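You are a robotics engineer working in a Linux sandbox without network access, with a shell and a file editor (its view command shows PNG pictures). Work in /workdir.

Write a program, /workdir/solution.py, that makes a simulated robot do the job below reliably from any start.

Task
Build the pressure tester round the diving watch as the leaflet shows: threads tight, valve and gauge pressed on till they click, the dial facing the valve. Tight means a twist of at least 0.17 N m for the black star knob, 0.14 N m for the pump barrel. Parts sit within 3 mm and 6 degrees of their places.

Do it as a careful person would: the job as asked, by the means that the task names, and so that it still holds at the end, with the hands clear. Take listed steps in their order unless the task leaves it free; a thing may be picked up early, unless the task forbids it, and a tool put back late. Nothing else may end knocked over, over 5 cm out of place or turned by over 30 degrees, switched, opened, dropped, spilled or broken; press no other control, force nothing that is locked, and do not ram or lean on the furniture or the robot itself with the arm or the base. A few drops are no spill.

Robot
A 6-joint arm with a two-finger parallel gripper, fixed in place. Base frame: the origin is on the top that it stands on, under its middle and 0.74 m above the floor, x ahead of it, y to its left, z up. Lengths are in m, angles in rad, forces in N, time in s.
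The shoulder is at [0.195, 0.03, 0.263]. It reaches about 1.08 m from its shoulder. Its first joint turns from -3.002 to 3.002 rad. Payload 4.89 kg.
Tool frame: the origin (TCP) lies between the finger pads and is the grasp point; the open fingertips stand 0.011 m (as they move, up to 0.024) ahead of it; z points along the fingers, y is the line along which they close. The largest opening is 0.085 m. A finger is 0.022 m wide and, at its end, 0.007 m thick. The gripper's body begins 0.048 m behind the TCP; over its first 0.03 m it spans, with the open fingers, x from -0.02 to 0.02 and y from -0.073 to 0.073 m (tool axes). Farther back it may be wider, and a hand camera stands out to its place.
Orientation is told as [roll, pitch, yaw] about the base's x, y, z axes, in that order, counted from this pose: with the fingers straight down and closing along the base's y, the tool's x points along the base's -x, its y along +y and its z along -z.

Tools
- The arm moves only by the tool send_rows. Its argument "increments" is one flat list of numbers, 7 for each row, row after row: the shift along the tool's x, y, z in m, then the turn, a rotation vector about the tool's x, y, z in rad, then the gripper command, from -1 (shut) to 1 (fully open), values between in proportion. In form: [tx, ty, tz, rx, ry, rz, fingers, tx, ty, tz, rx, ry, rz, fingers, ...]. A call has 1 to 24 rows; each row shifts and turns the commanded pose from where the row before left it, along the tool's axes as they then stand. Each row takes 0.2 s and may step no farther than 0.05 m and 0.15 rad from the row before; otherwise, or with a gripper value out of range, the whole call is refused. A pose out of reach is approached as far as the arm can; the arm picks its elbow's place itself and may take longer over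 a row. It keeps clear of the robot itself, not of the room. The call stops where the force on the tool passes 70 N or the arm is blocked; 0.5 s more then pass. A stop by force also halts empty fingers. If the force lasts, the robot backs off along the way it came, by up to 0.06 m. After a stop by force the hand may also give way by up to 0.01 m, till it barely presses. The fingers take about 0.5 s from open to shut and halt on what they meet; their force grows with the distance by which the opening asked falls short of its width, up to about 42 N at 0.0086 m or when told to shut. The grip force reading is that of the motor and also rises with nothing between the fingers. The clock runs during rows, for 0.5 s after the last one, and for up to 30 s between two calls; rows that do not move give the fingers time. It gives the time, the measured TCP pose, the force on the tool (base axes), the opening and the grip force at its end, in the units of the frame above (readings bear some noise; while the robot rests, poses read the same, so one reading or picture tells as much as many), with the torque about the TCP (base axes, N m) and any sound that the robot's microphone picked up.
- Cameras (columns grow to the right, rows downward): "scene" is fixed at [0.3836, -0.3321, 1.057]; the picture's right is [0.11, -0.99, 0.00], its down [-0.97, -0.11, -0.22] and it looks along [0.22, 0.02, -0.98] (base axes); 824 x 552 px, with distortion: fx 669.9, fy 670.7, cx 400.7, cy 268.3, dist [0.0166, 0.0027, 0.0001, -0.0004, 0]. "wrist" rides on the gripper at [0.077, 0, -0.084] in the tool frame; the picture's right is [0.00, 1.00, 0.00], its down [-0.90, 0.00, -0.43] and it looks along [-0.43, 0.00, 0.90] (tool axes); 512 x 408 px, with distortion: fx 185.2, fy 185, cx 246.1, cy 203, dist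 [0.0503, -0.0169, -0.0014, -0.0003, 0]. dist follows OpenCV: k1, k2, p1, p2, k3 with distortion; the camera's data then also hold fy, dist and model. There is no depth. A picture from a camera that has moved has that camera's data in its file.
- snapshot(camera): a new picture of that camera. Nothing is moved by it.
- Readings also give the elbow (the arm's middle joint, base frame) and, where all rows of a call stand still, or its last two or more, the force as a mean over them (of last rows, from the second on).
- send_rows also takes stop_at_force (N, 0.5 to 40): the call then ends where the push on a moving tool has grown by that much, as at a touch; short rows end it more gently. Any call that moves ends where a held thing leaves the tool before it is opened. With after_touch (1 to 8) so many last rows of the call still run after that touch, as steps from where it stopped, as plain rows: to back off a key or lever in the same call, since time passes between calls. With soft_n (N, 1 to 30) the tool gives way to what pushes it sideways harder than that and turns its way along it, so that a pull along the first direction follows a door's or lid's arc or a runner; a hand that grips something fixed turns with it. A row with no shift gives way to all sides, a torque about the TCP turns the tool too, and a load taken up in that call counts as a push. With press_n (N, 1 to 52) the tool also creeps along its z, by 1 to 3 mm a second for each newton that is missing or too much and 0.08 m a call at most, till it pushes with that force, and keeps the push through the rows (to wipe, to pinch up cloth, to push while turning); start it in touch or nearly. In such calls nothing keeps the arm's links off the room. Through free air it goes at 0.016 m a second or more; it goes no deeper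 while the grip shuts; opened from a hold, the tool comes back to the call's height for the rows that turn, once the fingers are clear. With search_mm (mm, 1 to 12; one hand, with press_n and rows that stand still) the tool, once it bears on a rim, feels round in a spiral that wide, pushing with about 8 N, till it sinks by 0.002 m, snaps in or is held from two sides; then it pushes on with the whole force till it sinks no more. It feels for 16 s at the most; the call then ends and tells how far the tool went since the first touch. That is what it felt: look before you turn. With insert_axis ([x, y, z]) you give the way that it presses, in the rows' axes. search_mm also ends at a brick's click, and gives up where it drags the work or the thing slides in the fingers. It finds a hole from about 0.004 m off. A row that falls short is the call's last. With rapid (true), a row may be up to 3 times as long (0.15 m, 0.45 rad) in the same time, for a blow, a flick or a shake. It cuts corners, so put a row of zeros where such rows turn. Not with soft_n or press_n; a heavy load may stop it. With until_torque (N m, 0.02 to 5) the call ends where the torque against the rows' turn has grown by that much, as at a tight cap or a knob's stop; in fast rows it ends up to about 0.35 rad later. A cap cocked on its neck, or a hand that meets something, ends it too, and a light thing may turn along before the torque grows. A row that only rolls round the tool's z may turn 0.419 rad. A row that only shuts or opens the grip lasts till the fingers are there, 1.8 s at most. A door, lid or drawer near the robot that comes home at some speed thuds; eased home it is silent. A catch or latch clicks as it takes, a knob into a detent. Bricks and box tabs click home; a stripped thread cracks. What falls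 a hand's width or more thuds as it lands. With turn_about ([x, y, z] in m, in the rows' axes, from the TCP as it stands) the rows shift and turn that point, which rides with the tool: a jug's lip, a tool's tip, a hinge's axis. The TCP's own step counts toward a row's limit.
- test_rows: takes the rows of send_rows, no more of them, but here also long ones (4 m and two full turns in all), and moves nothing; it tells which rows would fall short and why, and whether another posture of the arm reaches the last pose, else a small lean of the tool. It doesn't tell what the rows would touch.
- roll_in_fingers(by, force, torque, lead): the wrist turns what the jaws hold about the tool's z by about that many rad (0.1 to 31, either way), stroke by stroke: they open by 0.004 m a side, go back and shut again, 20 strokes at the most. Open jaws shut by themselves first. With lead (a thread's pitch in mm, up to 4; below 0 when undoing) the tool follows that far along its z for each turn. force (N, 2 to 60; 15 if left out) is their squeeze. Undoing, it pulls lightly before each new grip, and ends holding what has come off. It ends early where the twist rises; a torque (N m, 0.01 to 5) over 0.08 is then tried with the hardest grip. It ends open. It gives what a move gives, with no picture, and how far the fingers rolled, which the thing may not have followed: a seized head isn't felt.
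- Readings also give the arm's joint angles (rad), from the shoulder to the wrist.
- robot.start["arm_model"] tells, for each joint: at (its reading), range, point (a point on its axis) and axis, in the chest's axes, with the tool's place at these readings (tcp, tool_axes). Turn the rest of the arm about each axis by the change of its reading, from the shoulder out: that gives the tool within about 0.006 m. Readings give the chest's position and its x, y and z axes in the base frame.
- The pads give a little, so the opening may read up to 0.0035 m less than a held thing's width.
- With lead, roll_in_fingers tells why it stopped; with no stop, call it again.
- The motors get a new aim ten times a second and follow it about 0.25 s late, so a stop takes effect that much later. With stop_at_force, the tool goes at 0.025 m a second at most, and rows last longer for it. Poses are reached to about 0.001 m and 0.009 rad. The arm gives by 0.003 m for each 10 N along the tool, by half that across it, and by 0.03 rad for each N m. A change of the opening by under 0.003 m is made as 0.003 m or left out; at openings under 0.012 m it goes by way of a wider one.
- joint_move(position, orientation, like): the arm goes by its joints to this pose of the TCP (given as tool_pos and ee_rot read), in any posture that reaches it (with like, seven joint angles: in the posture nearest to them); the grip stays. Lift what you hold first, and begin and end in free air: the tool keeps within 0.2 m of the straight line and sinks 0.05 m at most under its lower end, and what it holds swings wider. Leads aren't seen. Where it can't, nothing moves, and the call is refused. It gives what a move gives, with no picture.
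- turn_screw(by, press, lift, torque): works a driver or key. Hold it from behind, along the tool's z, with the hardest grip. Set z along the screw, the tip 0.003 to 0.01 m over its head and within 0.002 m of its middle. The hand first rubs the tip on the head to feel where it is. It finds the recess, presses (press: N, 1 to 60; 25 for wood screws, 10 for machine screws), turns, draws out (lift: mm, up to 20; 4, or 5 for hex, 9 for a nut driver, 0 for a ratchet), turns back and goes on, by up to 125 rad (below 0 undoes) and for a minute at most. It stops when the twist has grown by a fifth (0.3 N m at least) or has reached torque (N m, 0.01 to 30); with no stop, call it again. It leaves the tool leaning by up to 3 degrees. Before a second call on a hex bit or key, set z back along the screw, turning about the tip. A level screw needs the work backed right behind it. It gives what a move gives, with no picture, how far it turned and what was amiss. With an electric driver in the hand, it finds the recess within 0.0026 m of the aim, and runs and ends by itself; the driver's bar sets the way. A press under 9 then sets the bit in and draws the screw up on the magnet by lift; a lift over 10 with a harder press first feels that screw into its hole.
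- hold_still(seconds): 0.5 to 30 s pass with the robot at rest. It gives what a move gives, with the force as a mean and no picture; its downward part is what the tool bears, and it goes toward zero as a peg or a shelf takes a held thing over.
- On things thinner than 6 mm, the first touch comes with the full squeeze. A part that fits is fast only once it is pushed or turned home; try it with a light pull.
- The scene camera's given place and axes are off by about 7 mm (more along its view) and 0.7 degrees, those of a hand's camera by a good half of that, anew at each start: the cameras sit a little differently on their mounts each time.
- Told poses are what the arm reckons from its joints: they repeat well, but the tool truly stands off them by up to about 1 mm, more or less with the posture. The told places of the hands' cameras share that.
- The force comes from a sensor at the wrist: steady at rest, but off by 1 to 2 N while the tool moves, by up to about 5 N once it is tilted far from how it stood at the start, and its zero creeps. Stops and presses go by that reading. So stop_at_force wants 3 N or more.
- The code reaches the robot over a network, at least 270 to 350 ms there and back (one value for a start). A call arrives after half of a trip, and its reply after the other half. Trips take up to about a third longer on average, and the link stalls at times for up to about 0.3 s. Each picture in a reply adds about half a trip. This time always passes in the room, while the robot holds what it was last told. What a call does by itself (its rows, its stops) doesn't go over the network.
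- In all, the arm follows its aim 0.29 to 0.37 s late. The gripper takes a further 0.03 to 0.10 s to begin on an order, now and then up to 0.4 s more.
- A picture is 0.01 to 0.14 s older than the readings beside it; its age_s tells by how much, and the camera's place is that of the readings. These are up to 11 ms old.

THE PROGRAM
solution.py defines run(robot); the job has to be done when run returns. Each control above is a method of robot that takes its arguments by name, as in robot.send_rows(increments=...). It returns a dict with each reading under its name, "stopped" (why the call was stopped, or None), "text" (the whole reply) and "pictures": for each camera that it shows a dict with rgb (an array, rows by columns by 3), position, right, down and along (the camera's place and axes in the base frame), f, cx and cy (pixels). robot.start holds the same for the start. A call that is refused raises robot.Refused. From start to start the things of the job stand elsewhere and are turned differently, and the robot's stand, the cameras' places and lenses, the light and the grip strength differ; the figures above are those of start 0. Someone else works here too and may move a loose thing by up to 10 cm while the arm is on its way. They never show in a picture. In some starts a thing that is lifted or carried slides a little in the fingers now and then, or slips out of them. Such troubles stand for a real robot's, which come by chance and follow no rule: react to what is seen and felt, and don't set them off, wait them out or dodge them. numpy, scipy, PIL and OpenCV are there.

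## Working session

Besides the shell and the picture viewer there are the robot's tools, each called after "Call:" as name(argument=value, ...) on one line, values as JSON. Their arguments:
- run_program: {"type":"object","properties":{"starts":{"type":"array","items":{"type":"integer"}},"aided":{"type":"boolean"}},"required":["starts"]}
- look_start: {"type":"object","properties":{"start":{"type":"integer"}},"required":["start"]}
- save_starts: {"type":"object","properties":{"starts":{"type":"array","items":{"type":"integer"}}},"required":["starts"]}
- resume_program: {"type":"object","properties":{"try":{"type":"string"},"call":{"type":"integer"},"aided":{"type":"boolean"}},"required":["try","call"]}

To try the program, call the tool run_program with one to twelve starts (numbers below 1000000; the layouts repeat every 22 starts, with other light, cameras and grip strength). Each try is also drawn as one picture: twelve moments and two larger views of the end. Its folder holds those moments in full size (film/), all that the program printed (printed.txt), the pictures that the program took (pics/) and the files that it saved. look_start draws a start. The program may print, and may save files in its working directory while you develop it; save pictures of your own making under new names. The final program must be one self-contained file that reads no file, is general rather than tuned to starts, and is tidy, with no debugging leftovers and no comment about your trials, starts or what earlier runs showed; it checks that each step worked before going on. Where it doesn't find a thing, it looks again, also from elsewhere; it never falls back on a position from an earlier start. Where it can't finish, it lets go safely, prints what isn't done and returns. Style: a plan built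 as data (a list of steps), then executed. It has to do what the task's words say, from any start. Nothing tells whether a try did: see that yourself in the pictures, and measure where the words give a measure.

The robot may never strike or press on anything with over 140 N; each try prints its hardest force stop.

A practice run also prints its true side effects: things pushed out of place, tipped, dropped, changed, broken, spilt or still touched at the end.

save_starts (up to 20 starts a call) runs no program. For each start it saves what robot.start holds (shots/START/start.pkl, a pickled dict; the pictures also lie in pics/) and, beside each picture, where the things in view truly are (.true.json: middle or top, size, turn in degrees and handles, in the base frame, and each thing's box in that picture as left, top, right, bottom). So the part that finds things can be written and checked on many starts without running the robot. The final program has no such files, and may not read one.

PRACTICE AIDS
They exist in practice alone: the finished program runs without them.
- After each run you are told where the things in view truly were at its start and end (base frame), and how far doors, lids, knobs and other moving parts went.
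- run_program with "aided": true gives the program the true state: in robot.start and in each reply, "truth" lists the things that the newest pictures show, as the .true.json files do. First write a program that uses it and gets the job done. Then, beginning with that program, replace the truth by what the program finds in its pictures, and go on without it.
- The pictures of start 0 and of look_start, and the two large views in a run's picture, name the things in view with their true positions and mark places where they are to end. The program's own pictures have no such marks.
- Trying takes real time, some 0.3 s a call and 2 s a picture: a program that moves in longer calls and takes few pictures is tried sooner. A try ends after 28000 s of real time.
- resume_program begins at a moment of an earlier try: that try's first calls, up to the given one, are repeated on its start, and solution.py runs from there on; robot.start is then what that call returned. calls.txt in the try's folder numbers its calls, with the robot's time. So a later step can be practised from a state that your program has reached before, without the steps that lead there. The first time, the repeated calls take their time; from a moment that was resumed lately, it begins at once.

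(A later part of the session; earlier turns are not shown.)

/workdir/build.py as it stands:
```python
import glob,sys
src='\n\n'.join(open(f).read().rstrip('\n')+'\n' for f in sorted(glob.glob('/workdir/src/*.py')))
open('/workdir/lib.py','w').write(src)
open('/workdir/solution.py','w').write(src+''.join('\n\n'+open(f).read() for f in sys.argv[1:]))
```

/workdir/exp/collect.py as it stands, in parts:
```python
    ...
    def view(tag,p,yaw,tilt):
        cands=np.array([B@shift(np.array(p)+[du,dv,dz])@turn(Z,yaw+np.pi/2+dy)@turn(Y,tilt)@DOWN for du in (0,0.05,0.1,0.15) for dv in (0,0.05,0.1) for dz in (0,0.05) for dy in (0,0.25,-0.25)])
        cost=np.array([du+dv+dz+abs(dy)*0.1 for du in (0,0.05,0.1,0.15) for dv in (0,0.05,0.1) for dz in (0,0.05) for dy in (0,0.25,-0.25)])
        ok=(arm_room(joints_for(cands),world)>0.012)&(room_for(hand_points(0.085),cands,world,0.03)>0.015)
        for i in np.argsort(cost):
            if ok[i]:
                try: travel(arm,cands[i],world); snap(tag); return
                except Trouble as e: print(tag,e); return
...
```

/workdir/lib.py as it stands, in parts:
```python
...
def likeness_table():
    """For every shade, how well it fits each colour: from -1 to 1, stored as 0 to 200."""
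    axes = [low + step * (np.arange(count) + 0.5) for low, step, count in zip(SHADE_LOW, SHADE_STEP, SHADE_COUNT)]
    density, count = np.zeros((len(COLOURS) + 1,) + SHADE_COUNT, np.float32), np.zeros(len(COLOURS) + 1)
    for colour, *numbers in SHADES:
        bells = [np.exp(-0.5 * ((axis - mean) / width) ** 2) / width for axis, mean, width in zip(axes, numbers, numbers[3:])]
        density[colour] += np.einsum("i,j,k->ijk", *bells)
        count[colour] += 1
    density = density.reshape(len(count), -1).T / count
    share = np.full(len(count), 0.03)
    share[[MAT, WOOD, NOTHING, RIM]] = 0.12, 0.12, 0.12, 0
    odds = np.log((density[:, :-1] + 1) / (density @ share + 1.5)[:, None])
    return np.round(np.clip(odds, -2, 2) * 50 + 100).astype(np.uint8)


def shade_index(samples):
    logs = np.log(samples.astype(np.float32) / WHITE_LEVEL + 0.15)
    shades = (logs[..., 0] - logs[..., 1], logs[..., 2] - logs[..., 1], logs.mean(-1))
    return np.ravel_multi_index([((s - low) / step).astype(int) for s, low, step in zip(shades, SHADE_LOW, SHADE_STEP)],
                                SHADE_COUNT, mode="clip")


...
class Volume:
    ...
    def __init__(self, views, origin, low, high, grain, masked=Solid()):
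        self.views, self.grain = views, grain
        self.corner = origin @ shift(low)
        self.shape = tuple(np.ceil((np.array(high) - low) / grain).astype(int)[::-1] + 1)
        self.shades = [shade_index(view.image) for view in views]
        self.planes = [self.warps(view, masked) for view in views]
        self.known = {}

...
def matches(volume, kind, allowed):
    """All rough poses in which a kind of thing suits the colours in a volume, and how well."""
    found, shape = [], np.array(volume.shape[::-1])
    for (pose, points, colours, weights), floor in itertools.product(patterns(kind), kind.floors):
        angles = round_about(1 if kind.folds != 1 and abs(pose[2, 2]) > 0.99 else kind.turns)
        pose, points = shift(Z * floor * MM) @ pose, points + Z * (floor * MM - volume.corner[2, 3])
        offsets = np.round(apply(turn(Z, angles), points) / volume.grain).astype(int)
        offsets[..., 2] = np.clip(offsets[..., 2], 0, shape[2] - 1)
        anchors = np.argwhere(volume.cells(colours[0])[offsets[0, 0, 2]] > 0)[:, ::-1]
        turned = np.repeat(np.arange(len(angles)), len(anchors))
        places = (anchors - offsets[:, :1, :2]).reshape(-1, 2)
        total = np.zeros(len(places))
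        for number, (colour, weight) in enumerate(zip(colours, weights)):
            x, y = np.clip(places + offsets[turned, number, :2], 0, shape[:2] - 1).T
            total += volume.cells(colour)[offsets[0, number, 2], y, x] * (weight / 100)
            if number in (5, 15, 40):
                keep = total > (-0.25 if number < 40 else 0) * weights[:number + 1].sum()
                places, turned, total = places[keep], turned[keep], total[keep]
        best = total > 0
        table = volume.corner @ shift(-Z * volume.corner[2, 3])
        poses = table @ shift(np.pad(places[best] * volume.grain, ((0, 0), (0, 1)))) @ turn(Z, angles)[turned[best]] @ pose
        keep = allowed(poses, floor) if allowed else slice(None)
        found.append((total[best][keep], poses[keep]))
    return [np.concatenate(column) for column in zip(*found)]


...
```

Call:
run_program(starts=[0,1,2,3,4,5,6,7,8,9,11,13], aided=true)

```text
start 0: the program ran to its end; ended at 2439 s after 1194 calls; force stops 0; side effects: none; picture: runs/019_start0/film.png
truly, at the start (base frame, m): tester base middle [0.546, -0.339, 0.067], turned 45.0 degrees; black seal ring middle [0.303, -0.106, 0.019], turned -40.0 degrees; watch stand middle [0.613, 0.009, 0.02], turned 136.0 degrees; diving watch middle [0.48, 0.058, 0.013], turned 119.0 degrees; clear cylinder middle [0.314, -0.003, 0.045], turned -163.0 degrees; orange lip seal middle [0.427, -0.162, 0.014], turned 136.0 degrees; chamber lid middle [0.702, -0.534, 0.021], turned 82.0 degrees; pump plunger middle [0.757, -0.131, 0.045], turned -133.0 degrees; black star knob middle [0.728, -0.092, 0.008], turned 130.0 degrees; black star knob middle [0.63, -0.222, 0.008], turned -35.0 degrees; black star knob middle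 [0.494, -0.247, 0.008], turned -135.0 degrees; pressure gauge middle [0.761, -0.296, 0.018], turned -129.0 degrees; red bleed valve middle [0.833, -0.298, 0.015], turned 51.0 degrees; pump barrel middle [0.795, -0.487, 0.021], turned -31.0 degrees
truly, at the end (base frame, m): tester base middle [0.543, -0.339, 0.067], turned 45.0 degrees; black seal ring middle [0.521, -0.359, 0.025], turned 162.0 degrees; watch stand middle [0.521, -0.359, 0.044], turned -148.0 degrees; diving watch middle [0.521, -0.36, 0.067], turned -134.0 degrees; clear cylinder middle [0.521, -0.359, 0.067], turned 107.0 degrees; chamber lid middle [0.513, -0.351, 0.13], turned 45.0 degrees; pump plunger middle [0.59, -0.289, 0.092], turned -59.0 degrees; black star knob middle [0.565, -0.347, 0.129], turned 60.0 degrees; black star knob middle [0.509, -0.404, 0.129], turned -106.0 degrees; black star knob middle [0.488, -0.327, 0.129], turned -148.0 degrees; pressure gauge middle [0.522, -0.359, 0.172], turned 46.0 degrees; red bleed valve middle [0.54, -0.377, 0.137], turned -32.0 degrees; pump barrel middle [0.59, -0.289, 0.071], turned -16.0 degrees; knob board middle [0.672, -0.148, 0.004], turned -45.0 degrees; pump board middle [0.785, -0.391, 0.022], turned -40.0 degrees; seal board middle [0.405, -0.068, 0.01], turned -40.0 degrees
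tighten knob 2: the black star knob does not get tight
slide the plunger into the barrel: the pump plunger does not sit right
slide the plunger into the barrel: the pump plunger does not sit right

start 1: the program ran to its end; ended at 2336 s after 1134 calls; force stops 0; side effects: none; picture: runs/019_start1/film.png
truly, at the start (base frame, m): tester base middle [0.237, -0.58, 0.067], turned -90.0 degrees; black seal ring middle [0.21, -0.301, 0.019], turned -90.0 degrees; watch stand middle [0.325, -0.383, 0.028], turned 115.0 degrees; diving watch middle [0.301, -0.215, 0.007], turned -76.0 degrees; clear cylinder middle [0.456, -0.315, 0.046], turned 140.0 degrees; orange lip seal middle [0.356, -0.573, 0.014], turned 26.0 degrees; chamber lid middle [0.225, -0.862, 0.025], turned 72.0 degrees; pump plunger middle [0.476, -0.914, 0.045], turned 141.0 degrees; black star knob middle [0.45, -0.535, 0.008], turned 27.0 degrees; black star knob middle [0.453, -0.622, 0.008], turned 60.0 degrees; black star knob middle [0.111, -0.606, 0.008], turned -80.0 degrees; pressure gauge middle [0.155, -0.757, 0.016], turned 170.0 degrees; red bleed valve middle [0.477, -0.846, 0.007], turned 160.0 degrees; pump barrel middle [0.263, -0.76, 0.021], turned 59.0 degrees; knob board middle [0.37, -0.58, 0.004], turned -90.0 degrees; pressure tester leaflet middle [0.587, -0.588, 0.133], turned -90.0 degrees
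truly, at the end (base frame, m): tester base middle [0.234, -0.576, 0.067], turned -93.0 degrees; black seal ring middle [0.237, -0.546, 0.024], turned 41.0 degrees; watch stand middle [0.237, -0.546, 0.044], turned 110.0 degrees; diving watch middle [0.236, -0.546, 0.067], turned 86.0 degrees; clear cylinder middle [0.238, -0.546, 0.067], turned -42.0 degrees; chamber lid middle [0.249, -0.547, 0.13], turned -92.0 degrees; pump plunger middle [0.233, -0.644, 0.092], turned -7.0 degrees; black star knob middle [0.216, -0.506, 0.129], turned 28.0 degrees; black star knob middle [0.212, -0.585, 0.129], turned -77.0 degrees; black star knob middle [0.283, -0.548, 0.129], turned 150.0 degrees; pressure gauge middle [0.237, -0.547, 0.172], turned -88.0 degrees; red bleed valve middle [0.211, -0.546, 0.138], turned 54.0 degrees; pump barrel middle [0.233, -0.644, 0.071], turned -40.0 degrees; knob board middle [0.37, -0.58, 0.004], turned -90.0 degrees; pump board middle [0.305, -0.804, 0.022], turned -90.0 degrees; pressure tester leaflet middle [0.587, -0.588, 0.133], turned -90.0 degrees
press the valve on: the part slipped out of the fingers
press the gauge on, its dial facing the valve: the pressure gauge does not sit right
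slide the plunger into the barrel: the pump plunger does not sit right
slide the plunger into the barrel: the pump plunger does not sit right
slide the plunger into the barrel: the pump plunger does not sit right
slide the plunger into the barrel: the pump plunger does not sit right
slide the plunger into the barrel: the pump plunger does not sit right

start 2: the program did not end by itself; ended at 76 s after 42 calls; force stops 0; side effects: none; picture: runs/019_start2/film.png
truly, at the start (base frame, m): tester base middle [0.518, -0.301, 0.067], turned -69.0 degrees; black seal ring middle [0.336, -0.03, 0.019], turned -50.0 degrees; watch stand middle [0.684, -0.123, 0.028], turned 83.0 degrees; diving watch middle [0.389, 0.053, 0.017], turned 123.0 degrees; clear cylinder middle [0.644, -0.207, 0.044], turned 96.0 degrees; orange lip seal middle [0.378, -0.139, 0.014], turned 163.0 degrees; chamber lid middle [0.678, -0.417, 0.032], turned -42.0 degrees; pump plunger middle [0.923, -0.264, 0.045], turned -23.0 degrees; black star knob middle [0.597, -0.129, 0.012], turned -86.0 degrees; black star knob middle [0.753, -0.137, 0.008], turned 45.0 degrees; black star knob middle [0.64, -0.061, 0.011], turned 91.0 degrees; pressure gauge middle [0.811, -0.325, 0.018], turned 91.0 degrees; red bleed valve middle [0.998, -0.296, 0.007], turned -118.0 degrees; pump barrel middle [0.858, -0.357, 0.021], turned -17.0 degrees; seal board middle [0.444, -0.011, 0.01], turned -50.0 degrees
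truly, at the end (base frame, m): tester base middle [0.518, -0.301, 0.067], turned -69.0 degrees; black seal ring middle [0.336, -0.03, 0.019], turned -50.0 degrees; watch stand middle [0.684, -0.123, 0.028], turned 83.0 degrees; diving watch middle [0.389, 0.053, 0.017], turned 123.0 degrees; clear cylinder middle [0.644, -0.207, 0.044], turned 96.0 degrees; orange lip seal middle [0.378, -0.139, 0.014], turned 163.0 degrees; chamber lid middle [0.678, -0.417, 0.032], turned -42.0 degrees; pump plunger middle [0.923, -0.264, 0.045], turned -23.0 degrees; black star knob middle [0.597, -0.129, 0.012], turned -86.0 degrees; black star knob middle [0.753, -0.137, 0.008], turned 45.0 degrees; pressure gauge middle [0.811, -0.325, 0.018], turned 91.0 degrees; red bleed valve middle [0.998, -0.296, 0.007], turned -118.0 degrees; pump barrel middle [0.858, -0.357, 0.021], turned -17.0 degrees; escape wheel middle [0.955, -0.457, 0.029], turned -45.0 degrees; fourth wheel middle [0.909, -0.502, 0.029], turned -45.0 degrees; pump board middle [0.784, -0.369, 0.022], turned -51.0 degrees

start 3: the program ran to its end; ended at 1847 s after 722 calls; force stops 0; side effects: pt barrel on the floor; picture: runs/019_start3/film.png
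truly, at the start (base frame, m): tester base middle [0.244, -0.589, 0.067], turned -89.0 degrees; black seal ring middle [0.21, -0.301, 0.019], turned -90.0 degrees; watch stand middle [0.437, -0.334, 0.028], turned 30.0 degrees; diving watch middle [0.308, -0.229, 0.007], turned -50.0 degrees; clear cylinder middle [0.439, -0.439, 0.046], turned 2.0 degrees; orange lip seal middle [0.246, -0.383, 0.014], turned 75.0 degrees; chamber lid middle [0.116, -0.729, 0.017], turned 89.0 degrees; pump plunger middle [0.373, -0.697, 0.045], turned 84.0 degrees; black star knob middle [0.455, -0.642, 0.008], turned 26.0 degrees; black star knob middle [0.421, -0.573, 0.008], turned 145.0 degrees; black star knob middle [0.413, -0.497, 0.008], turned -137.0 degrees; pressure gauge middle [0.385, -0.645, 0.018], turned -149.0 degrees; red bleed valve middle [0.413, -0.918, 0.007], turned -105.0 degrees; pump barrel middle [0.418, -0.874, 0.02], turned 101.0 degrees
truly, at the end (base frame, m): tester base middle [0.244, -0.589, 0.067], turned -89.0 degrees; black seal ring middle [0.21, -0.301, 0.019], turned -90.0 degrees; diving watch middle [0.308, -0.229, 0.007], turned -50.0 degrees; clear cylinder middle [0.245, -0.559, 0.062], turned -28.0 degrees; orange lip seal middle [0.246, -0.383, 0.014], turned 75.0 degrees; chamber lid middle [0.256, -0.558, 0.119], turned -89.0 degrees; pump plunger middle [0.373, -0.697, 0.045], turned 84.0 degrees; black star knob middle [0.455, -0.642, 0.008], turned 26.0 degrees; black star knob middle [0.421, -0.573, 0.008], turned 145.0 degrees; black star knob middle [0.413, -0.497, 0.008], turned -137.0 degrees; pressure gauge middle [0.245, -0.558, 0.161], turned -88.0 degrees; red bleed valve middle [0.219, -0.559, 0.126], turned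 -154.0 degrees; escape wheel middle [0.352, -0.998, 0.029], turned -90.0 degrees; ratchet wheel middle [0.412, -0.998, 0.014], turned -90.0 degrees; fourth wheel middle [0.288, -0.998, 0.029], turned -90.0 degrees; pump board middle [0.305, -0.804, 0.022], turned -90.0 degrees
screw the pump barrel onto its stud: the part slipped out of the fingers
screw the pump barrel onto its stud: the pump barrel was not found
screw the pump barrel onto its stud: the pump barrel was not found
screw the pump barrel onto its stud: the pump barrel was not found
screw the pump barrel onto its stud: the pump barrel was not found

start 4: the program ran to its end; ended at 2389 s after 1148 calls; force stops 0; side effects: none; picture: runs/019_start4/film.png
truly, at the start (base frame, m): tester base middle [0.243, 0.578, 0.067], turned 45.0 degrees; black seal ring middle [0.095, 0.315, 0.019], turned 58.0 degrees; watch stand middle [-0.065, 0.346, 0.012], turned -25.0 degrees; diving watch middle [0.108, 0.6, 0.015], turned -91.0 degrees; clear cylinder middle [0.039, 0.506, 0.048], turned -89.0 degrees; orange lip seal middle [0.37, 0.515, 0.006], turned -130.0 degrees; chamber lid middle [0.311, 0.831, 0.025], turned -65.0 degrees; pump plunger middle [0.324, 0.973, 0.045], turned -154.0 degrees; black star knob middle [0.323, 0.417, 0.008], turned -44.0 degrees; black star knob middle [0.155, 0.672, 0.016], turned 130.0 degrees; black star knob middle [0.061, 0.693, 0.008], turned -39.0 degrees; pressure gauge middle [0.419, 0.614, 0.01], turned -164.0 degrees; red bleed valve middle [0.153, 0.778, 0.007], turned -69.0 degrees; pump barrel middle [0.546, 0.6, 0.013], turned -74.0 degrees; seal board middle [0.045, 0.412, 0.01], turned 58.0 degrees; knob board middle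 [0.128, 0.658, 0.004], turned 46.0 degrees
truly, at the end (base frame, m): tester base middle [0.235, 0.58, 0.067], turned 46.0 degrees; black seal ring middle [0.213, 0.56, 0.024], turned 145.0 degrees; watch stand middle [0.213, 0.559, 0.044], turned -119.0 degrees; diving watch middle [0.214, 0.559, 0.067], turned -134.0 degrees; clear cylinder middle [0.213, 0.559, 0.067], turned 17.0 degrees; chamber lid middle [0.205, 0.567, 0.13], turned 46.0 degrees; pump plunger middle [0.281, 0.631, 0.092], turned 9.0 degrees; black star knob middle [0.202, 0.515, 0.129], turned -12.0 degrees; black star knob middle [0.18, 0.591, 0.129], turned -115.0 degrees; black star knob middle [0.257, 0.572, 0.129], turned -73.0 degrees; pressure gauge middle [0.213, 0.56, 0.171], turned 46.0 degrees; red bleed valve middle [0.231, 0.542, 0.137], turned -77.0 degrees; pump barrel middle [0.28, 0.63, 0.071], turned -7.0 degrees; pump board middle [0.336, 0.789, 0.022], turned 44.0 degrees; knob board middle [0.128, 0.658, 0.004], turned 46.0 degrees; pressure tester leaflet middle [0.001, 0.827, 0.133], turned 45.0 degrees
run knob 2 down its rod: the tester is not where it was
press the valve on: the part slipped out of the fingers
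slide the plunger into the barrel: the pump plunger does not sit right
slide the plunger into the barrel: a pose was out of reach
slide the plunger into the barrel: the pump plunger does not sit right
slide the plunger into the barrel: the pump plunger does not sit right
slide the plunger into the barrel: the pump plunger does not sit right

start 5: the program ran to its end; ended at 2476 s after 1241 calls; force stops 0; side effects: none; picture: runs/019_start5/film.png
truly, at the start (base frame, m): tester base middle [0.237, -0.48, 0.067], turned -90.0 degrees; black seal ring middle [0.226, -0.151, 0.019], turned -92.0 degrees; watch stand middle [0.437, -0.285, 0.028], turned -14.0 degrees; diving watch middle [0.355, -0.32, 0.011], turned 24.0 degrees; clear cylinder middle [0.438, -0.167, 0.048], turned 46.0 degrees; orange lip seal middle [0.086, -0.314, 0.006], turned 38.0 degrees; chamber lid middle [0.316, -0.742, 0.029], turned -4.0 degrees; pump plunger middle [0.406, -0.676, 0.053], turned -11.0 degrees; black star knob middle [0.046, -0.538, 0.008], turned 83.0 degrees; black star knob middle [0.132, -0.577, 0.008], turned 57.0 degrees; black star knob middle [0.439, -0.585, 0.008], turned 71.0 degrees; pressure gauge middle [0.103, -0.473, 0.01], turned 105.0 degrees; red bleed valve middle [0.331, -0.819, 0.013], turned -53.0 degrees; pump barrel middle [0.343, -0.633, 0.019], turned 36.0 degrees; pressure tester leaflet middle [0.58, -0.461, 0.133], turned -89.0 degrees; seal board middle [0.319, -0.21, 0.01], turned -92.0 degrees
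truly, at the end (base frame, m): tester base middle [0.235, -0.478, 0.067], turned -90.0 degrees; black seal ring middle [0.237, -0.448, 0.025], turned -17.0 degrees; watch stand middle [0.238, -0.447, 0.044], turned 61.0 degrees; diving watch middle [0.236, -0.448, 0.067], turned 91.0 degrees; clear cylinder middle [0.238, -0.447, 0.067], turned 67.0 degrees; chamber lid middle [0.249, -0.448, 0.13], turned -90.0 degrees; pump plunger middle [0.237, -0.545, 0.092], turned -161.0 degrees; black star knob middle [0.215, -0.408, 0.129], turned -110.0 degrees; black star knob middle [0.283, -0.448, 0.129], turned 32.0 degrees; black star knob middle [0.214, -0.487, 0.129], turned -19.0 degrees; pressure gauge middle [0.238, -0.448, 0.172], turned -90.0 degrees; red bleed valve middle [0.212, -0.448, 0.137], turned -4.0 degrees; pump barrel middle [0.237, -0.546, 0.071], turned -116.0 degrees; knob board middle [0.37, -0.48, 0.004], turned -90.0 degrees; pump board middle [0.31, -0.719, 0.022], turned -89.0 degrees; pressure tester leaflet middle [0.58, -0.461, 0.133], turned -89.0 degrees
tighten knob 2: the black star knob does not get tight
slide the plunger into the barrel: the pump plunger does not sit right
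slide the plunger into the barrel: a pose was out of reach
slide the plunger into the barrel: the pump plunger does not sit right
slide the plunger into the barrel: a pose was out of reach
slide the plunger into the barrel: the pump plunger does not sit right

start 6: the program ran to its end; ended at 1694 s after 837 calls; force stops 0; side effects: none; picture: runs/019_start6/film.png
truly, at the start (base frame, m): tester base middle [0.139, -0.562, 0.067], turned -167.0 degrees; black seal ring middle [0.126, -0.294, 0.019], turned -83.0 degrees; watch stand middle [0.317, -0.279, 0.028], turned -67.0 degrees; diving watch middle [0.326, -0.497, 0.009], turned -168.0 degrees; clear cylinder middle [0.341, -0.416, 0.048], turned -97.0 degrees; orange lip seal middle [0.146, -0.424, 0.014], turned 31.0 degrees; chamber lid middle [0.285, -0.771, 0.032], turned -85.0 degrees; pump plunger middle [0.293, -0.877, 0.053], turned 156.0 degrees; black star knob middle [0.428, -0.585, 0.008], turned 87.0 degrees; black star knob middle [0.389, -0.516, 0.016], turned 127.0 degrees; black star knob middle [0.291, -0.61, 0.008], turned -81.0 degrees; pressure gauge middle [0.424, -0.683, 0.013], turned -3.0 degrees; red bleed valve middle [0.472, -0.799, 0.007], turned -33.0 degrees; pump barrel middle [0.156, -0.682, 0.012], turned 90.0 degrees; seal board middle [0.227, -0.337, 0.01], turned -83.0 degrees; knob board middle [0.37, -0.58, 0.004], turned -90.0 degrees
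truly, at the end (base frame, m): tester base middle [0.14, -0.558, 0.067], turned -169.0 degrees; black seal ring middle [0.17, -0.554, 0.025], turned -80.0 degrees; clear cylinder middle [0.169, -0.554, 0.067], turned -132.0 degrees; chamber lid middle [0.171, -0.565, 0.13], turned -169.0 degrees; pump plunger middle [0.293, -0.877, 0.053], turned 156.0 degrees; black star knob middle [0.126, -0.539, 0.129], turned -108.0 degrees; black star knob middle [0.204, -0.524, 0.129], turned -142.0 degrees; black star knob middle [0.178, -0.599, 0.129], turned 20.0 degrees; pressure gauge middle [0.424, -0.683, 0.013], turned -3.0 degrees; red bleed valve middle [0.472, -0.799, 0.007], turned -33.0 degrees; pump barrel middle [0.156, -0.682, 0.012], turned 90.0 degrees; seal board middle [0.227, -0.337, 0.01], turned -83.0 degrees; knob board middle [0.37, -0.58, 0.004], turned -90.0 degrees; pump board middle [0.266, -0.796, 0.022], turned -90.0 degrees
tighten knob 3: the black star knob is tight short of its seat
tighten knob 2: the black star knob does not get tight
tighten knob 2: the black star knob is tight short of its seat
tighten knob 3: the black star knob is tight short of its seat
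tighten knob 3: the black star knob is tight short of its seat
tighten knob 3: the black star knob is tight short of its seat
tighten knob 3: the black star knob is tight short of its seat
tighten knob 3: the black star knob is tight short of its seat

start 7: the program ran to its end; ended at 292 s after 125 calls; force stops 0; side effects: none; picture: runs/019_start7/film.png
truly, at the start (base frame, m): tester base middle [0.578, -0.243, 0.067], turned -45.0 degrees; black seal ring middle [0.305, -0.082, 0.019], turned -32.0 degrees; watch stand middle [0.615, -0.047, 0.02], turned -147.0 degrees; diving watch middle [0.345, -0.171, 0.012], turned 25.0 degrees; clear cylinder middle [0.49, 0.02, 0.048], turned -32.0 degrees; orange lip seal middle [0.408, 0.091, 0.014], turned 68.0 degrees; chamber lid middle [0.775, -0.281, 0.033], turned -159.0 degrees; pump plunger middle [0.919, -0.27, 0.045], turned 130.0 degrees; black star knob middle [0.664, -0.149, 0.016], turned 9.0 degrees; black star knob middle [0.79, -0.158, 0.008], turned 176.0 degrees; black star knob middle [0.499, -0.32, 0.008], turned -60.0 degrees; pressure gauge middle [0.693, -0.085, 0.01], turned 73.0 degrees; red bleed valve middle [0.634, -0.199, 0.007], turned -126.0 degrees; pump barrel middle [0.563, -0.424, 0.013], turned -180.0 degrees; seal board middle [0.403, -0.031, 0.01], turned -32.0 degrees; pressure tester leaflet middle [0.821, 0.0, 0.133], turned -45.0 degrees
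truly, at the end (base frame, m): tester base middle [0.578, -0.243, 0.067], turned -45.0 degrees; black seal ring middle [0.558, -0.22, 0.025], turned 49.0 degrees; watch stand middle [0.615, -0.047, 0.02], turned -147.0 degrees; diving watch middle [0.345, -0.171, 0.011], turned 25.0 degrees; clear cylinder middle [0.49, 0.02, 0.048], turned -32.0 degrees; chamber lid middle [0.775, -0.281, 0.033], turned -159.0 degrees; pump plunger middle [0.919, -0.27, 0.045], turned 130.0 degrees; black star knob middle [0.664, -0.149, 0.016], turned 9.0 degrees; black star knob middle [0.79, -0.158, 0.008], turned 176.0 degrees; black star knob middle [0.499, -0.32, 0.008], turned -60.0 degrees; pressure gauge middle [0.693, -0.085, 0.01], turned 73.0 degrees; red bleed valve middle [0.634, -0.199, 0.007], turned -127.0 degrees; pump barrel middle [0.563, -0.424, 0.013], turned -180.0 degrees; knob board middle [0.659, -0.151, 0.004], turned -47.0 degrees; seal board middle [0.403, -0.031, 0.01], turned -32.0 degrees; pump board middle [0.784, -0.353, 0.022], turned -45.0 degrees
lay the black ring round the boss: the part slipped out of the fingers
lay the black ring round the boss: no grip on the black seal ring was found
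lay the black ring round the boss: no grip on the black seal ring was found
lay the black ring round the boss: no grip on the black seal ring was found
lay the black ring round the boss: no grip on the black seal ring was found

start 8: the program ran to its end; ended at 2579 s after 1257 calls; force stops 0; side effects: none; picture: runs/019_start8/film.png
truly, at the start (base frame, m): tester base middle [0.536, -0.287, 0.067], turned -159.0 degrees; black seal ring middle [0.294, -0.014, 0.019], turned -70.0 degrees; watch stand middle [0.453, 0.023, 0.028], turned 84.0 degrees; diving watch middle [0.413, 0.089, 0.01], turned -40.0 degrees; clear cylinder middle [0.503, -0.045, 0.048], turned -70.0 degrees; orange lip seal middle [0.406, -0.069, 0.014], turned -147.0 degrees; chamber lid middle [0.761, -0.504, 0.024], turned 46.0 degrees; pump plunger middle [0.651, -0.457, 0.053], turned -31.0 degrees; black star knob middle [0.587, -0.103, 0.011], turned 67.0 degrees; black star knob middle [0.683, -0.093, 0.012], turned 149.0 degrees; black star knob middle [0.662, -0.16, 0.016], turned -86.0 degrees; pressure gauge middle [0.807, -0.335, 0.043], turned 33.0 degrees; red bleed valve middle [0.627, -0.406, 0.015], turned -50.0 degrees; pump barrel middle [0.805, -0.272, 0.019], turned -29.0 degrees
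truly, at the end (base frame, m): tester base middle [0.529, -0.286, 0.067], turned -158.0 degrees; black seal ring middle [0.558, -0.276, 0.024], turned -39.0 degrees; watch stand middle [0.558, -0.276, 0.044], turned 31.0 degrees; diving watch middle [0.558, -0.275, 0.067], turned 22.0 degrees; clear cylinder middle [0.557, -0.277, 0.067], turned 102.0 degrees; chamber lid middle [0.562, -0.287, 0.13], turned -158.0 degrees; pump plunger middle [0.467, -0.313, 0.092], turned -160.0 degrees; black star knob middle [0.586, -0.24, 0.129], turned -94.0 degrees; black star knob middle [0.512, -0.27, 0.129], turned 114.0 degrees; black star knob middle [0.575, -0.319, 0.129], turned -81.0 degrees; pressure gauge middle [0.558, -0.276, 0.171], turned -158.0 degrees; red bleed valve middle [0.548, -0.252, 0.136], turned 124.0 degrees; pump barrel middle [0.467, -0.313, 0.071], turned 142.0 degrees; knob board middle [0.675, -0.15, 0.004], turned -35.0 degrees; pump board middle [0.739, -0.382, 0.022], turned -47.0 degrees; seal board middle [0.402, -0.033, 0.01], turned -70.0 degrees
press the valve on: the red bleed valve does not click
slide the plunger into the barrel: the pump plunger does not sit right
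slide the plunger into the barrel: the pump plunger does not sit right
slide the plunger into the barrel: the pump plunger does not sit right
slide the plunger into the barrel: the pump plunger does not sit right
slide the plunger into the barrel: the pump plunger does not sit right

start 9: the program ran to its end; ended at 1505 s after 723 calls; force stops 0; side effects: none; picture: runs/019_start9/film.png
truly, at the start (base frame, m): tester base middle [0.782, 0.241, 0.067], turned 0.0 degrees; black seal ring middle [0.501, 0.21, 0.019], turned 0.0 degrees; watch stand middle [0.434, 0.398, 0.02], turned 133.0 degrees; diving watch middle [0.427, 0.251, 0.007], turned -74.0 degrees; clear cylinder middle [0.572, 0.415, 0.048], turned -31.0 degrees; orange lip seal middle [0.654, 0.084, 0.006], turned -180.0 degrees; chamber lid middle [1.065, 0.167, 0.024], turned -85.0 degrees; pump plunger middle [0.923, 0.276, 0.053], turned 21.0 degrees; black star knob middle [0.819, 0.11, 0.008], turned -71.0 degrees; black star knob middle [0.736, 0.435, 0.008], turned 175.0 degrees; black star knob middle [0.688, 0.435, 0.008], turned 97.0 degrees; pressure gauge middle [0.811, 0.046, 0.01], turned 103.0 degrees; red bleed valve middle [0.797, 0.33, 0.011], turned -120.0 degrees; pump barrel middle [1.029, 0.343, 0.021], turned 72.0 degrees; wiring chart middle [0.005, 0.449, 0.133], turned 0.0 degrees
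truly, at the end (base frame, m): tester base middle [0.78, 0.242, 0.067], turned 1.0 degrees; black seal ring middle [0.75, 0.244, 0.024], turned -76.0 degrees; clear cylinder middle [0.75, 0.244, 0.067], turned -90.0 degrees; chamber lid middle [0.75, 0.255, 0.13], turned 1.0 degrees; pump plunger middle [0.923, 0.276, 0.053], turned 21.0 degrees; black star knob middle [0.749, 0.29, 0.129], turned 26.0 degrees; black star knob middle [0.711, 0.22, 0.129], turned -64.0 degrees; black star knob middle [0.79, 0.222, 0.129], turned 35.0 degrees; pressure gauge middle [0.811, 0.046, 0.01], turned 103.0 degrees; red bleed valve middle [0.751, 0.218, 0.137], turned -146.0 degrees; pump barrel middle [1.029, 0.343, 0.021], turned 72.0 degrees; knob board middle [0.78, 0.37, 0.004], turned 0.0 degrees; seal board middle [0.556, 0.305, 0.01], turned 0.0 degrees; pump board middle [1.018, 0.315, 0.022], turned -3.0 degrees; pressure tester leaflet middle [0.789, 0.58, 0.133], turned 1.0 degrees
press the valve on: the red bleed valve does not sit right
press the valve on: the red bleed valve does not sit right
press the valve on: the red bleed valve does not sit right
press the valve on: the red bleed valve does not sit right
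press the valve on: the red bleed valve does not sit right

start 11: the program ran to its end; ended at 801 s after 344 calls; force stops 0; side effects: none; picture: runs/019_start11/film.png
truly, at the start (base frame, m): tester base middle [0.237, -0.48, 0.067], turned -90.0 degrees; black seal ring middle [0.232, -0.159, 0.019], turned -94.0 degrees; watch stand middle [0.233, -0.265, 0.028], turned 130.0 degrees; diving watch middle [0.36, -0.291, 0.015], turned 142.0 degrees; clear cylinder middle [0.394, -0.136, 0.048], turned 97.0 degrees; orange lip seal middle [0.048, -0.395, 0.006], turned 92.0 degrees; chamber lid middle [0.424, -0.775, 0.022], turned 65.0 degrees; pump plunger middle [0.387, -0.575, 0.045], turned 89.0 degrees; black star knob middle [0.123, -0.5, 0.008], turned -80.0 degrees; black star knob middle [0.394, -0.494, 0.016], turned 144.0 degrees; black star knob middle [0.44, -0.424, 0.008], turned 75.0 degrees; pressure gauge middle [0.215, -0.736, 0.018], turned 163.0 degrees; red bleed valve middle [0.338, -0.805, 0.015], turned 43.0 degrees; pump barrel middle [0.087, -0.649, 0.017], turned -128.0 degrees; pressure tester leaflet middle [0.581, -0.48, 0.133], turned -90.0 degrees; seal board middle [0.323, -0.22, 0.01], turned -94.0 degrees
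truly, at the end (base frame, m): tester base middle [0.237, -0.48, 0.067], turned -90.0 degrees; black seal ring middle [0.232, -0.159, 0.019], turned -94.0 degrees; watch stand middle [0.233, -0.265, 0.028], turned 130.0 degrees; diving watch middle [0.36, -0.291, 0.015], turned 142.0 degrees; clear cylinder middle [0.239, -0.45, 0.062], turned 128.0 degrees; orange lip seal middle [0.048, -0.395, 0.006], turned 92.0 degrees; chamber lid middle [0.251, -0.449, 0.119], turned -90.0 degrees; pump plunger middle [0.387, -0.575, 0.045], turned 89.0 degrees; black star knob middle [0.123, -0.5, 0.008], turned -80.0 degrees; black star knob middle [0.394, -0.494, 0.016], turned 144.0 degrees; black star knob middle [0.44, -0.424, 0.008], turned 75.0 degrees; pressure gauge middle [0.215, -0.736, 0.018], turned 163.0 degrees; red bleed valve middle [0.216, -0.445, 0.13], turned 156.0 degrees; pump barrel middle [0.087, -0.649, 0.017], turned -128.0 degrees; pump board middle [0.256, -0.715, 0.022], turned -88.0 degrees; mainspring barrel middle [0.208, -0.898, 0.029], turned -90.0 degrees
press the valve on: the part slipped out of the fingers
press the valve on: no grip on the red bleed valve was found
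press the valve on: no grip on the red bleed valve was found
press the valve on: no grip on the red bleed valve was found
press the valve on: no grip on the red bleed valve was found

start 13: the program ran to its end; ended at 453 s after 205 calls; force stops 0; side effects: none; picture: runs/019_start13/film.png
truly, at the start (base frame, m): tester base middle [0.237, -0.58, 0.067], turned -90.0 degrees; black seal ring middle [0.089, -0.248, 0.019], turned -95.0 degrees; watch stand middle [0.119, -0.596, 0.02], turned 44.0 degrees; diving watch middle [0.157, -0.33, 0.017], turned -64.0 degrees; clear cylinder middle [0.42, -0.442, 0.044], turned 98.0 degrees; orange lip seal middle [0.437, -0.319, 0.006], turned 124.0 degrees; chamber lid middle [0.197, -0.889, 0.025], turned -127.0 degrees; pump plunger middle [0.306, -0.891, 0.015], turned 134.0 degrees; black star knob middle [0.116, -0.505, 0.008], turned -49.0 degrees; black star knob middle [0.345, -0.678, 0.008], turned -155.0 degrees; black star knob middle [0.324, -0.631, 0.008], turned 10.0 degrees; pressure gauge middle [0.074, -0.752, 0.01], turned 37.0 degrees; red bleed valve middle [0.297, -0.802, 0.015], turned 65.0 degrees; pump barrel middle [0.469, -0.885, 0.013], turned -36.0 degrees
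truly, at the end (base frame, m): tester base middle [0.237, -0.58, 0.067], turned -90.0 degrees; black seal ring middle [0.089, -0.248, 0.019], turned -95.0 degrees; watch stand middle [0.119, -0.596, 0.02], turned 44.0 degrees; diving watch middle [0.157, -0.33, 0.017], turned -64.0 degrees; clear cylinder middle [0.239, -0.55, 0.062], turned -8.0 degrees; orange lip seal middle [0.437, -0.319, 0.006], turned 124.0 degrees; chamber lid middle [0.251, -0.55, 0.119], turned -90.0 degrees; pump plunger middle [0.306, -0.891, 0.015], turned 134.0 degrees; black star knob middle [0.116, -0.505, 0.008], turned -49.0 degrees; black star knob middle [0.345, -0.678, 0.008], turned -155.0 degrees; black star knob middle [0.324, -0.631, 0.008], turned 10.0 degrees; pressure gauge middle [0.074, -0.752, 0.01], turned 37.0 degrees; red bleed valve middle [0.215, -0.549, 0.127], turned -120.0 degrees; pump barrel middle [0.469, -0.885, 0.013], turned -36.0 degrees; knob board middle [0.388, -0.542, 0.004], turned -87.0 degrees; seal board middle [0.179, -0.31, 0.01], turned -95.0 degrees
press the valve on: the red bleed valve does not sit right
press the valve on: the red bleed valve does not sit right
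press the valve on: the red bleed valve does not sit right
press the valve on: the red bleed valve does not sit right
press the valve on: the red bleed valve does not sit right
```

```bash
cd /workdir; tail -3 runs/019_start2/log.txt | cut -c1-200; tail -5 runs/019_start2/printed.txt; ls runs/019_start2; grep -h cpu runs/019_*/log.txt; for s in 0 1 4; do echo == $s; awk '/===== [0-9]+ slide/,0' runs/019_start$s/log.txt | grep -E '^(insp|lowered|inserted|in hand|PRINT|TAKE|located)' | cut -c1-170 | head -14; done
```

```text
40 snap 19
41 send 8  t76 [ 887.6 -374.7  158.6] F [ 0.2  0.9 -0.6] T [-0.08, -0.01, -0.05] o 85.3 0.0  
42 snap 20
calls.txt
film
film.png
job_0.pkl
log.txt
pics
printed.txt
shots.pkl
solution.py
cpu 136.358595644
cpu 146.14725149
cpu 187.829305554
cpu 62.024238445
cpu 442.387056031
cpu 197.545063617
cpu 213.944603342
cpu 98.880575915
cpu 82.89358121
cpu 170.037132405
cpu 96.103524562
== 0
located plunger 0.78 [ 756.8 -131.1   45.5] err [-0.2 -0.1  0.5] tilt 0.1 true 0
TAKE lean 0 hold 0 at [ 0.   0.  98.8] cost 0.00 open 43.8 43.8 tilts [0, 1] to [ 588.4 -290.3   49.6] tilt 1
in hand [0. 0. 0.] [ 0.2 -0.   0. ] [0.64 0.66] err [-0.  -0.4  0.6] tilt 0.0 true 1
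in hand [0. 0. 0.] [ 0.2 -0.  -0. ] [0.66 0.68] err [-0.2 -0.   1. ] tilt 0.7 true 1
in hand [0. 0. 0.] [ 0.1 -0.1  0. ] [0.62 0.67] err [-0.  -0.6  0.5] tilt 0.5 true 1
inserted 2.6 [-0.4 -0.1  1.4]
lowered 15 -2.5
inspected 0.85 [ 0.6 -2.6] 1.6 err [ 0.4 -0.3 -0.1] tilt 1.1 true 0
PRINT slide the plunger into the barrel: the pump plunger does not sit right
located plunger 0.83 [ 589.8 -289.5   92. ] err [-0.2 -0.5 -0. ] tilt 0.2 true 0
TAKE lean 0 hold 0 at [ 0.   0.  98.8] cost 0.16 open 43.8 43.8 tilts [0, 1] to [ 589.5 -289.7   49.6] tilt 1
in hand [-0.1  0.  -0. ] [ 0. -0. -0.] [0.47 0.49] err [ 0.4 -1.2 -0. ] tilt 0.5 true 0
in hand [-0.1 -0.  -0. ] [ 0. -0.  0.] [0.47 0.49] err [ 0.4 -1.2  0.9] tilt 0.5 true 0
in hand [-0.1 -0.  -0. ] [ 0.1 -0.1  0. ] [0.7  0.72] err [-0.7 -0.7  0.6] tilt 0.3 true 0
== 1
located plunger 0.76 [ 477.5 -913.3   44.9] err [ 1.5  0.7 -0.1] tilt 0.2 true 0
TAKE lean -30 hold 0 at [-10.    0.   98.7] cost 0.42 open 43.8 43.8 tilts [30, 30] to [ 234.8 -643.7   50.1] tilt 0
in hand [-0.1  0.  -0.1] [-0.2 -0.1  0.1] [0.5  0.54] err [ 1.1 -0.2 -0.2] tilt 0.2 true 1
in hand [-0. -0. -0.] [-0. -0.  0.] [0.51 0.53] err [-0.1  0.1 -0.9] tilt 0.4 true 1
in hand [-0.1 -0.  -0. ] [-0. -0.  0.] [0.53 0.55] err [-0.3  0.5 -0.1] tilt 0.4 true 1
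inserted -2.7 [-0.5 -0.7  0.1]
lowered 15 -3.3
inspected 0.81 [ 0.2 -3.9] 1.0 err [ 1.2 -0.3 -0.8] tilt 0.9 true 0
PRINT slide the plunger into the barrel: the pump plunger does not sit right
located plunger 0.82 [ 233.6 -642.9   91.3] err [ 0.6  1.1 -0.7] tilt 1.4 true 0
TAKE lean 0 hold 0 at [ 0.   0.  98.8] cost 0.36 open 43.8 43.8 tilts [1, 0] to [ 234.3 -644.2   50.1] tilt 0
in hand [ 0.1 -0.   0.1] [ 0.  0. -0.] [0.44 0.49] err [ 0.9  1.  -0.2] tilt 1.3 true 0
in hand [ 0.8 -0.6  1.3] [-1.4 -3.   0. ] [0.45 0.51] err [ 2.5 -0.5 -1.5] tilt 2.0 true 0
in hand [ 0.6 -0.2  1.3] [ 0.2 -2.6  0. ] [0.54 0.65] err [-0.4  0.3 -1.9] tilt 1.6 true 1
== 4
located plunger 0.76 [323.9 972.4  45.4] err [-0.1 -0.6  0.4] tilt 0.9 true 0
TAKE lean -30 hold 0 at [-10.    0.   98.7] cost 0.42 open 43.8 43.8 tilts [31, 29] to [280.5 630.2  49.8] tilt 1
in hand [-1.2  0.4  0.6] [ 1.1  0.6 -0.6] [0.43 0.52] err [-0.3 -0.5  0.9] tilt 0.9 true 1
in hand [-1.2  0.4  0.6] [ 1.1  0.6 -0.6] [0.53 0.55] err [-0.  -0.1  0.3] tilt 0.7 true 1
in hand [-1.2  0.4  0.6] [ 1.1  0.6 -0.6] [0.52 0.55] err [ 0.5 -0.7  0.7] tilt 0.7 true 1
inserted 3.7 [-1.5 -0.8  0.3]
lowered 15 3.3
inspected 0.82 [ 0.7 -2.9] 1.3 err [ 0.1  0.1 -0.1] tilt 1.2 true 0
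PRINT slide the plunger into the barrel: the pump plunger does not sit right
located plunger 0.81 [281.4 629.5  92.2] err [ 0.4 -0.5  0.2] tilt 0.9 true 0
TAKE lean 0 hold 0 at [ 0.   0.  98.8] cost 0.16 open 43.8 43.8 tilts [1, 1] to [280.6 629.6  49.8] tilt 1
in hand [-0.1  0.  -0.1] [-0. -0.  0.] [0.46 0.5 ] err [ 1.1 -0.2  0.1] tilt 0.9 true 0
in hand [-0.1  0.  -0.1] [-0. -0.  0.] [0.47 0.5 ] err [ 1.1 -0.2 -0. ] tilt 0.9 true 0
PRINT slide the plunger into the barrel: a pose was out of reach
```

View /workdir/runs/019_start0/film.png

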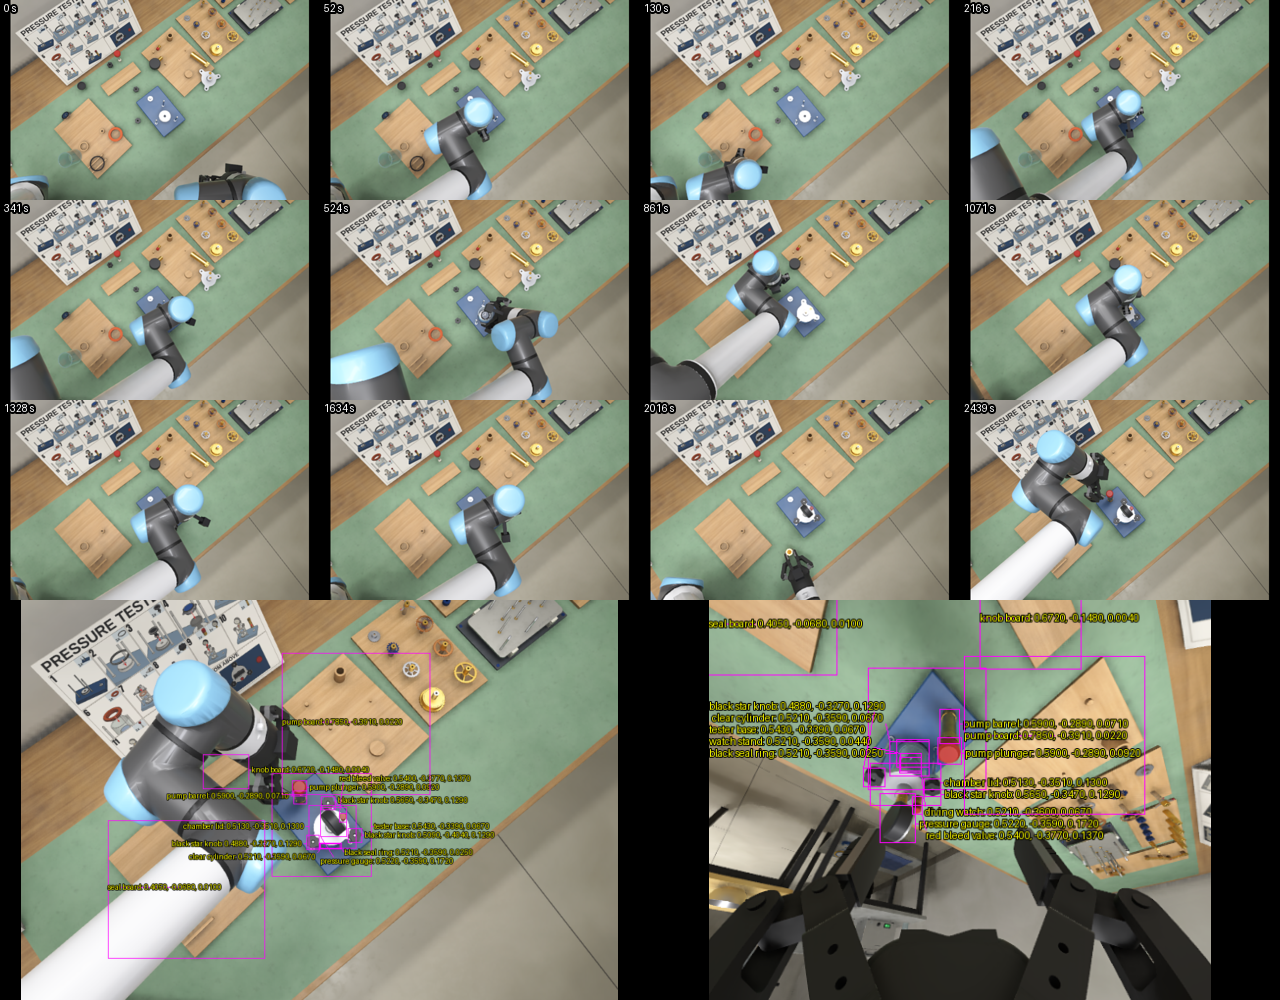

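```bash
cd /workdir && cat /sys/fs/cgroup/memory.max /sys/fs/cgroup/memory.peak /sys/fs/cgroup/memory.events 2>&1; dmesg 2>/dev/null | tail -5; free -m; tail -3 runs/019_start2/calls.txt; df -h /workdir | tail -1; du -sh runs; ls -la runs/019_start2 | head -12; cat exp/t33.py | head -30
```

```text
cat: /sys/fs/cgroup/memory.max: No such file or directory
cat: /sys/fs/cgroup/memory.peak: No such file or directory
cat: /sys/fs/cgroup/memory.events: No such file or directory
               total        used        free      shared  buff/cache   available
Mem:            3984         342        3674          13         183        3642
Swap:              0           0           0
40 73.1 s snapshot
41 75.9 s send_rows
42 76.2 s snapshot
/dev/vda        252G  3.3G   78G   4% /
1.8G	runs
total 1636
drwxr-xr-x  4 agent agent    4096 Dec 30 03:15 .
drwxr-xr-x 53 agent agent    4096 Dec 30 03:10 ..
-rw-r--r--  1 agent agent     807 Jan  1  1970 calls.txt
drwxr-xr-x  2 agent agent    4096 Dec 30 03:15 film
-rw-r--r--  1 agent agent 1511658 Jan  1  1970 film.png
-rw-r--r--  1 agent agent    6562 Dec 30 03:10 job_0.pkl
-rw-r--r--  1 agent agent    2203 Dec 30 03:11 log.txt
drwxr-xr-x  2 agent agent    4096 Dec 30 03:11 pics
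-rw-r--r--  1 agent agent       0 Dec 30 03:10 printed.txt
-rw-r--r--  1 agent agent       5 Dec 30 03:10 shots.pkl
-rw-r--r--  1 agent agent  119618 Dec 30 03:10 solution.py
from cases import *
ims=[]
for kind in (knob,valve,barrel,gauge):
    C=cases_of(kind,per_run=3 if kind in (knob,barrel) else 1); report(C,kind.solid)
    c=C[0]
    for v in c['views'][:2]: ims+= [overlay(v,[(kind.solid,c['pose'])],size=320)]
    for v in C[-1]['views'][1:3]: 
        s=kind.solid.at(C[-1]['pose']); lo,hi=s.bounds(); ims+= [overlay(v,[],(lo.min(0)+hi.max(0))/2,norm(hi.max(0)-lo.min(0))*0.5,size=320)]
mont(ims,4,'v/a.png')
```

```bash
cd /workdir && cat > exp/sub.py <<'E'
def sub(path, old, new, count=1):
    path = path if '/' in path else next(f for f in __import__('glob').glob('/workdir/src/' + path + '*.py'))
    s = open(path).read()
    assert s.count(old) >= 1, (path, old)
    open(path, 'w').write(s.replace(old, new, count))
E
python3 - <<'E'
from exp.sub import sub
sub('45', "        best = total > 0\n", "        best = np.argsort(-total)[:min(np.sum(total > 0), 3000)]\n")
sub('45', "self.shades = [shade_index(view.image) for view in views]", "self.shades = [shade_index(view.image).astype(np.int32) for view in views]")
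sub('45', '"""All rough poses in which', '"""The rough poses in which')
sub('40', "np.zeros(len(COLOURS) + 1)\n    for colour", "np.zeros(len(COLOURS) + 1, np.float32)\n    for colour")
sub('40', "share = np.full(len(count), 0.03)", "share = np.full(len(count), 0.03, np.float32)")
E
python3 build.py; python3 exp/t40.py; for s in 0 1 3 4 5 6 7 8 9 11 13; do grep -h "^SURVEY" runs/019_start$s/log.txt | head -1 | sed 's/mount.*\] //' | cut -c1-260; done
```

```text
import (79, 79)
views 20 (130, 130)
cal (177, 135)
leaf (186, 132)
boards (186, 144)
parts (301, 242) 34.88643932342529
grips (301, 267)
hands (301, 267)
SURVEY leaflet 0.6 boards [0.74, 0.66, 0.79, 0.61]  ring:80/1 stand:82/0 watch:59/2 cylinder:64/1 seal:79/1 lid:64/1 knob:79/1 knob:74/1 knob:69/1 valve:74/1 gauge:76/1 barrel:77/2 plunger:72/1
SURVEY leaflet 0.62 boards [0.72, 0.67, 0.61, 0.63]  ring:77/1 stand:75/1 watch:61/2 cylinder:72/2 seal:80/1 lid:71/1 knob:78/1 knob:76/1 knob:75/1 valve:56/2 gauge:74/2 barrel:75/2 plunger:57/2
SURVEY leaflet 0.55 boards [0.68, 0.75, 0.63, 0.65]  ring:78/1 stand:72/1 watch:65/2 cylinder:55/2 seal:81/2 lid:67/2 knob:78/1 knob:76/2 knob:70/2 valve:76/3 gauge:66/1 barrel:77/2 plunger:65/2
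SURVEY leaflet 0.58 boards [0.6, 0.72, 0.67, 0.65]  ring:63/1 stand:55/2 watch:75/2 cylinder:55/1 seal:71/1 lid:74/1 knob:77/1 knob:70/1 knob:66/1 valve:68/1 gauge:71/1 barrel:75/1 plunger:65/1
SURVEY leaflet 0.65 boards [0.72, 0.7, 0.84, 0.67]  ring:67/2 stand:72/1 watch:65/3 cylinder:MISSING seal:76/1 lid:67/2 knob:74/1 knob:71/1 knob:57/2 valve:79/1 gauge:61/2 barrel:80/1 plunger:57/2
SURVEY leaflet 0.59 boards [0.69, 0.73, 0.77, 0.74]  ring:82/2 stand:84/1 watch:75/2 cylinder:65/1 seal:84/1 lid:71/2 knob:76/1 knob:74/1 knob:74/2 valve:74/1 gauge:76/1 barrel:83/2 plunger:67/1
SURVEY leaflet 0.62 boards [0.7, 0.38, 0.74, 0.71]  ring:72/2 stand:83/2 watch:53/2 cylinder:60/1 seal:83/1 lid:66/1 knob:80/1 knob:79/1 knob:74/2 valve:72/2 gauge:77/2 barrel:81/1 plunger:69/1
SURVEY leaflet 0.66 boards [0.64, 0.75, 0.77, 0.67]  ring:81/1 stand:80/1 watch:62/2 cylinder:59/1 seal:77/1 lid:66/1 knob:84/1 knob:80/1 knob:69/1 valve:78/1 gauge:54/3 barrel:79/1 plunger:66/1
SURVEY leaflet 0.6 boards [0.77, 0.71, 0.77, 0.68]  ring:81/1 stand:79/1 watch:71/2 cylinder:63/2 seal:76/1 lid:65/1 knob:78/2 knob:76/1 knob:75/1 valve:81/1 gauge:72/1 barrel:82/1 plunger:70/1
SURVEY leaflet 0.64 boards [0.72, 0.77, 0.77, 0.67]  ring:71/1 stand:86/1 watch:72/1 cylinder:69/1 seal:76/1 lid:62/1 knob:80/0 knob:78/0 knob:74/1 valve:77/1 gauge:70/1 barrel:79/1 plunger:76/1
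SURVEY leaflet 0.62 boards [0.8, 0.79, 0.75, 0.71]  ring:68/1 stand:88/1 watch:73/1 cylinder:66/1 seal:68/1 lid:71/1 knob:78/1 knob:76/1 knob:73/1 valve:77/1 gauge:77/2 barrel:74/1 plunger:63/2
```

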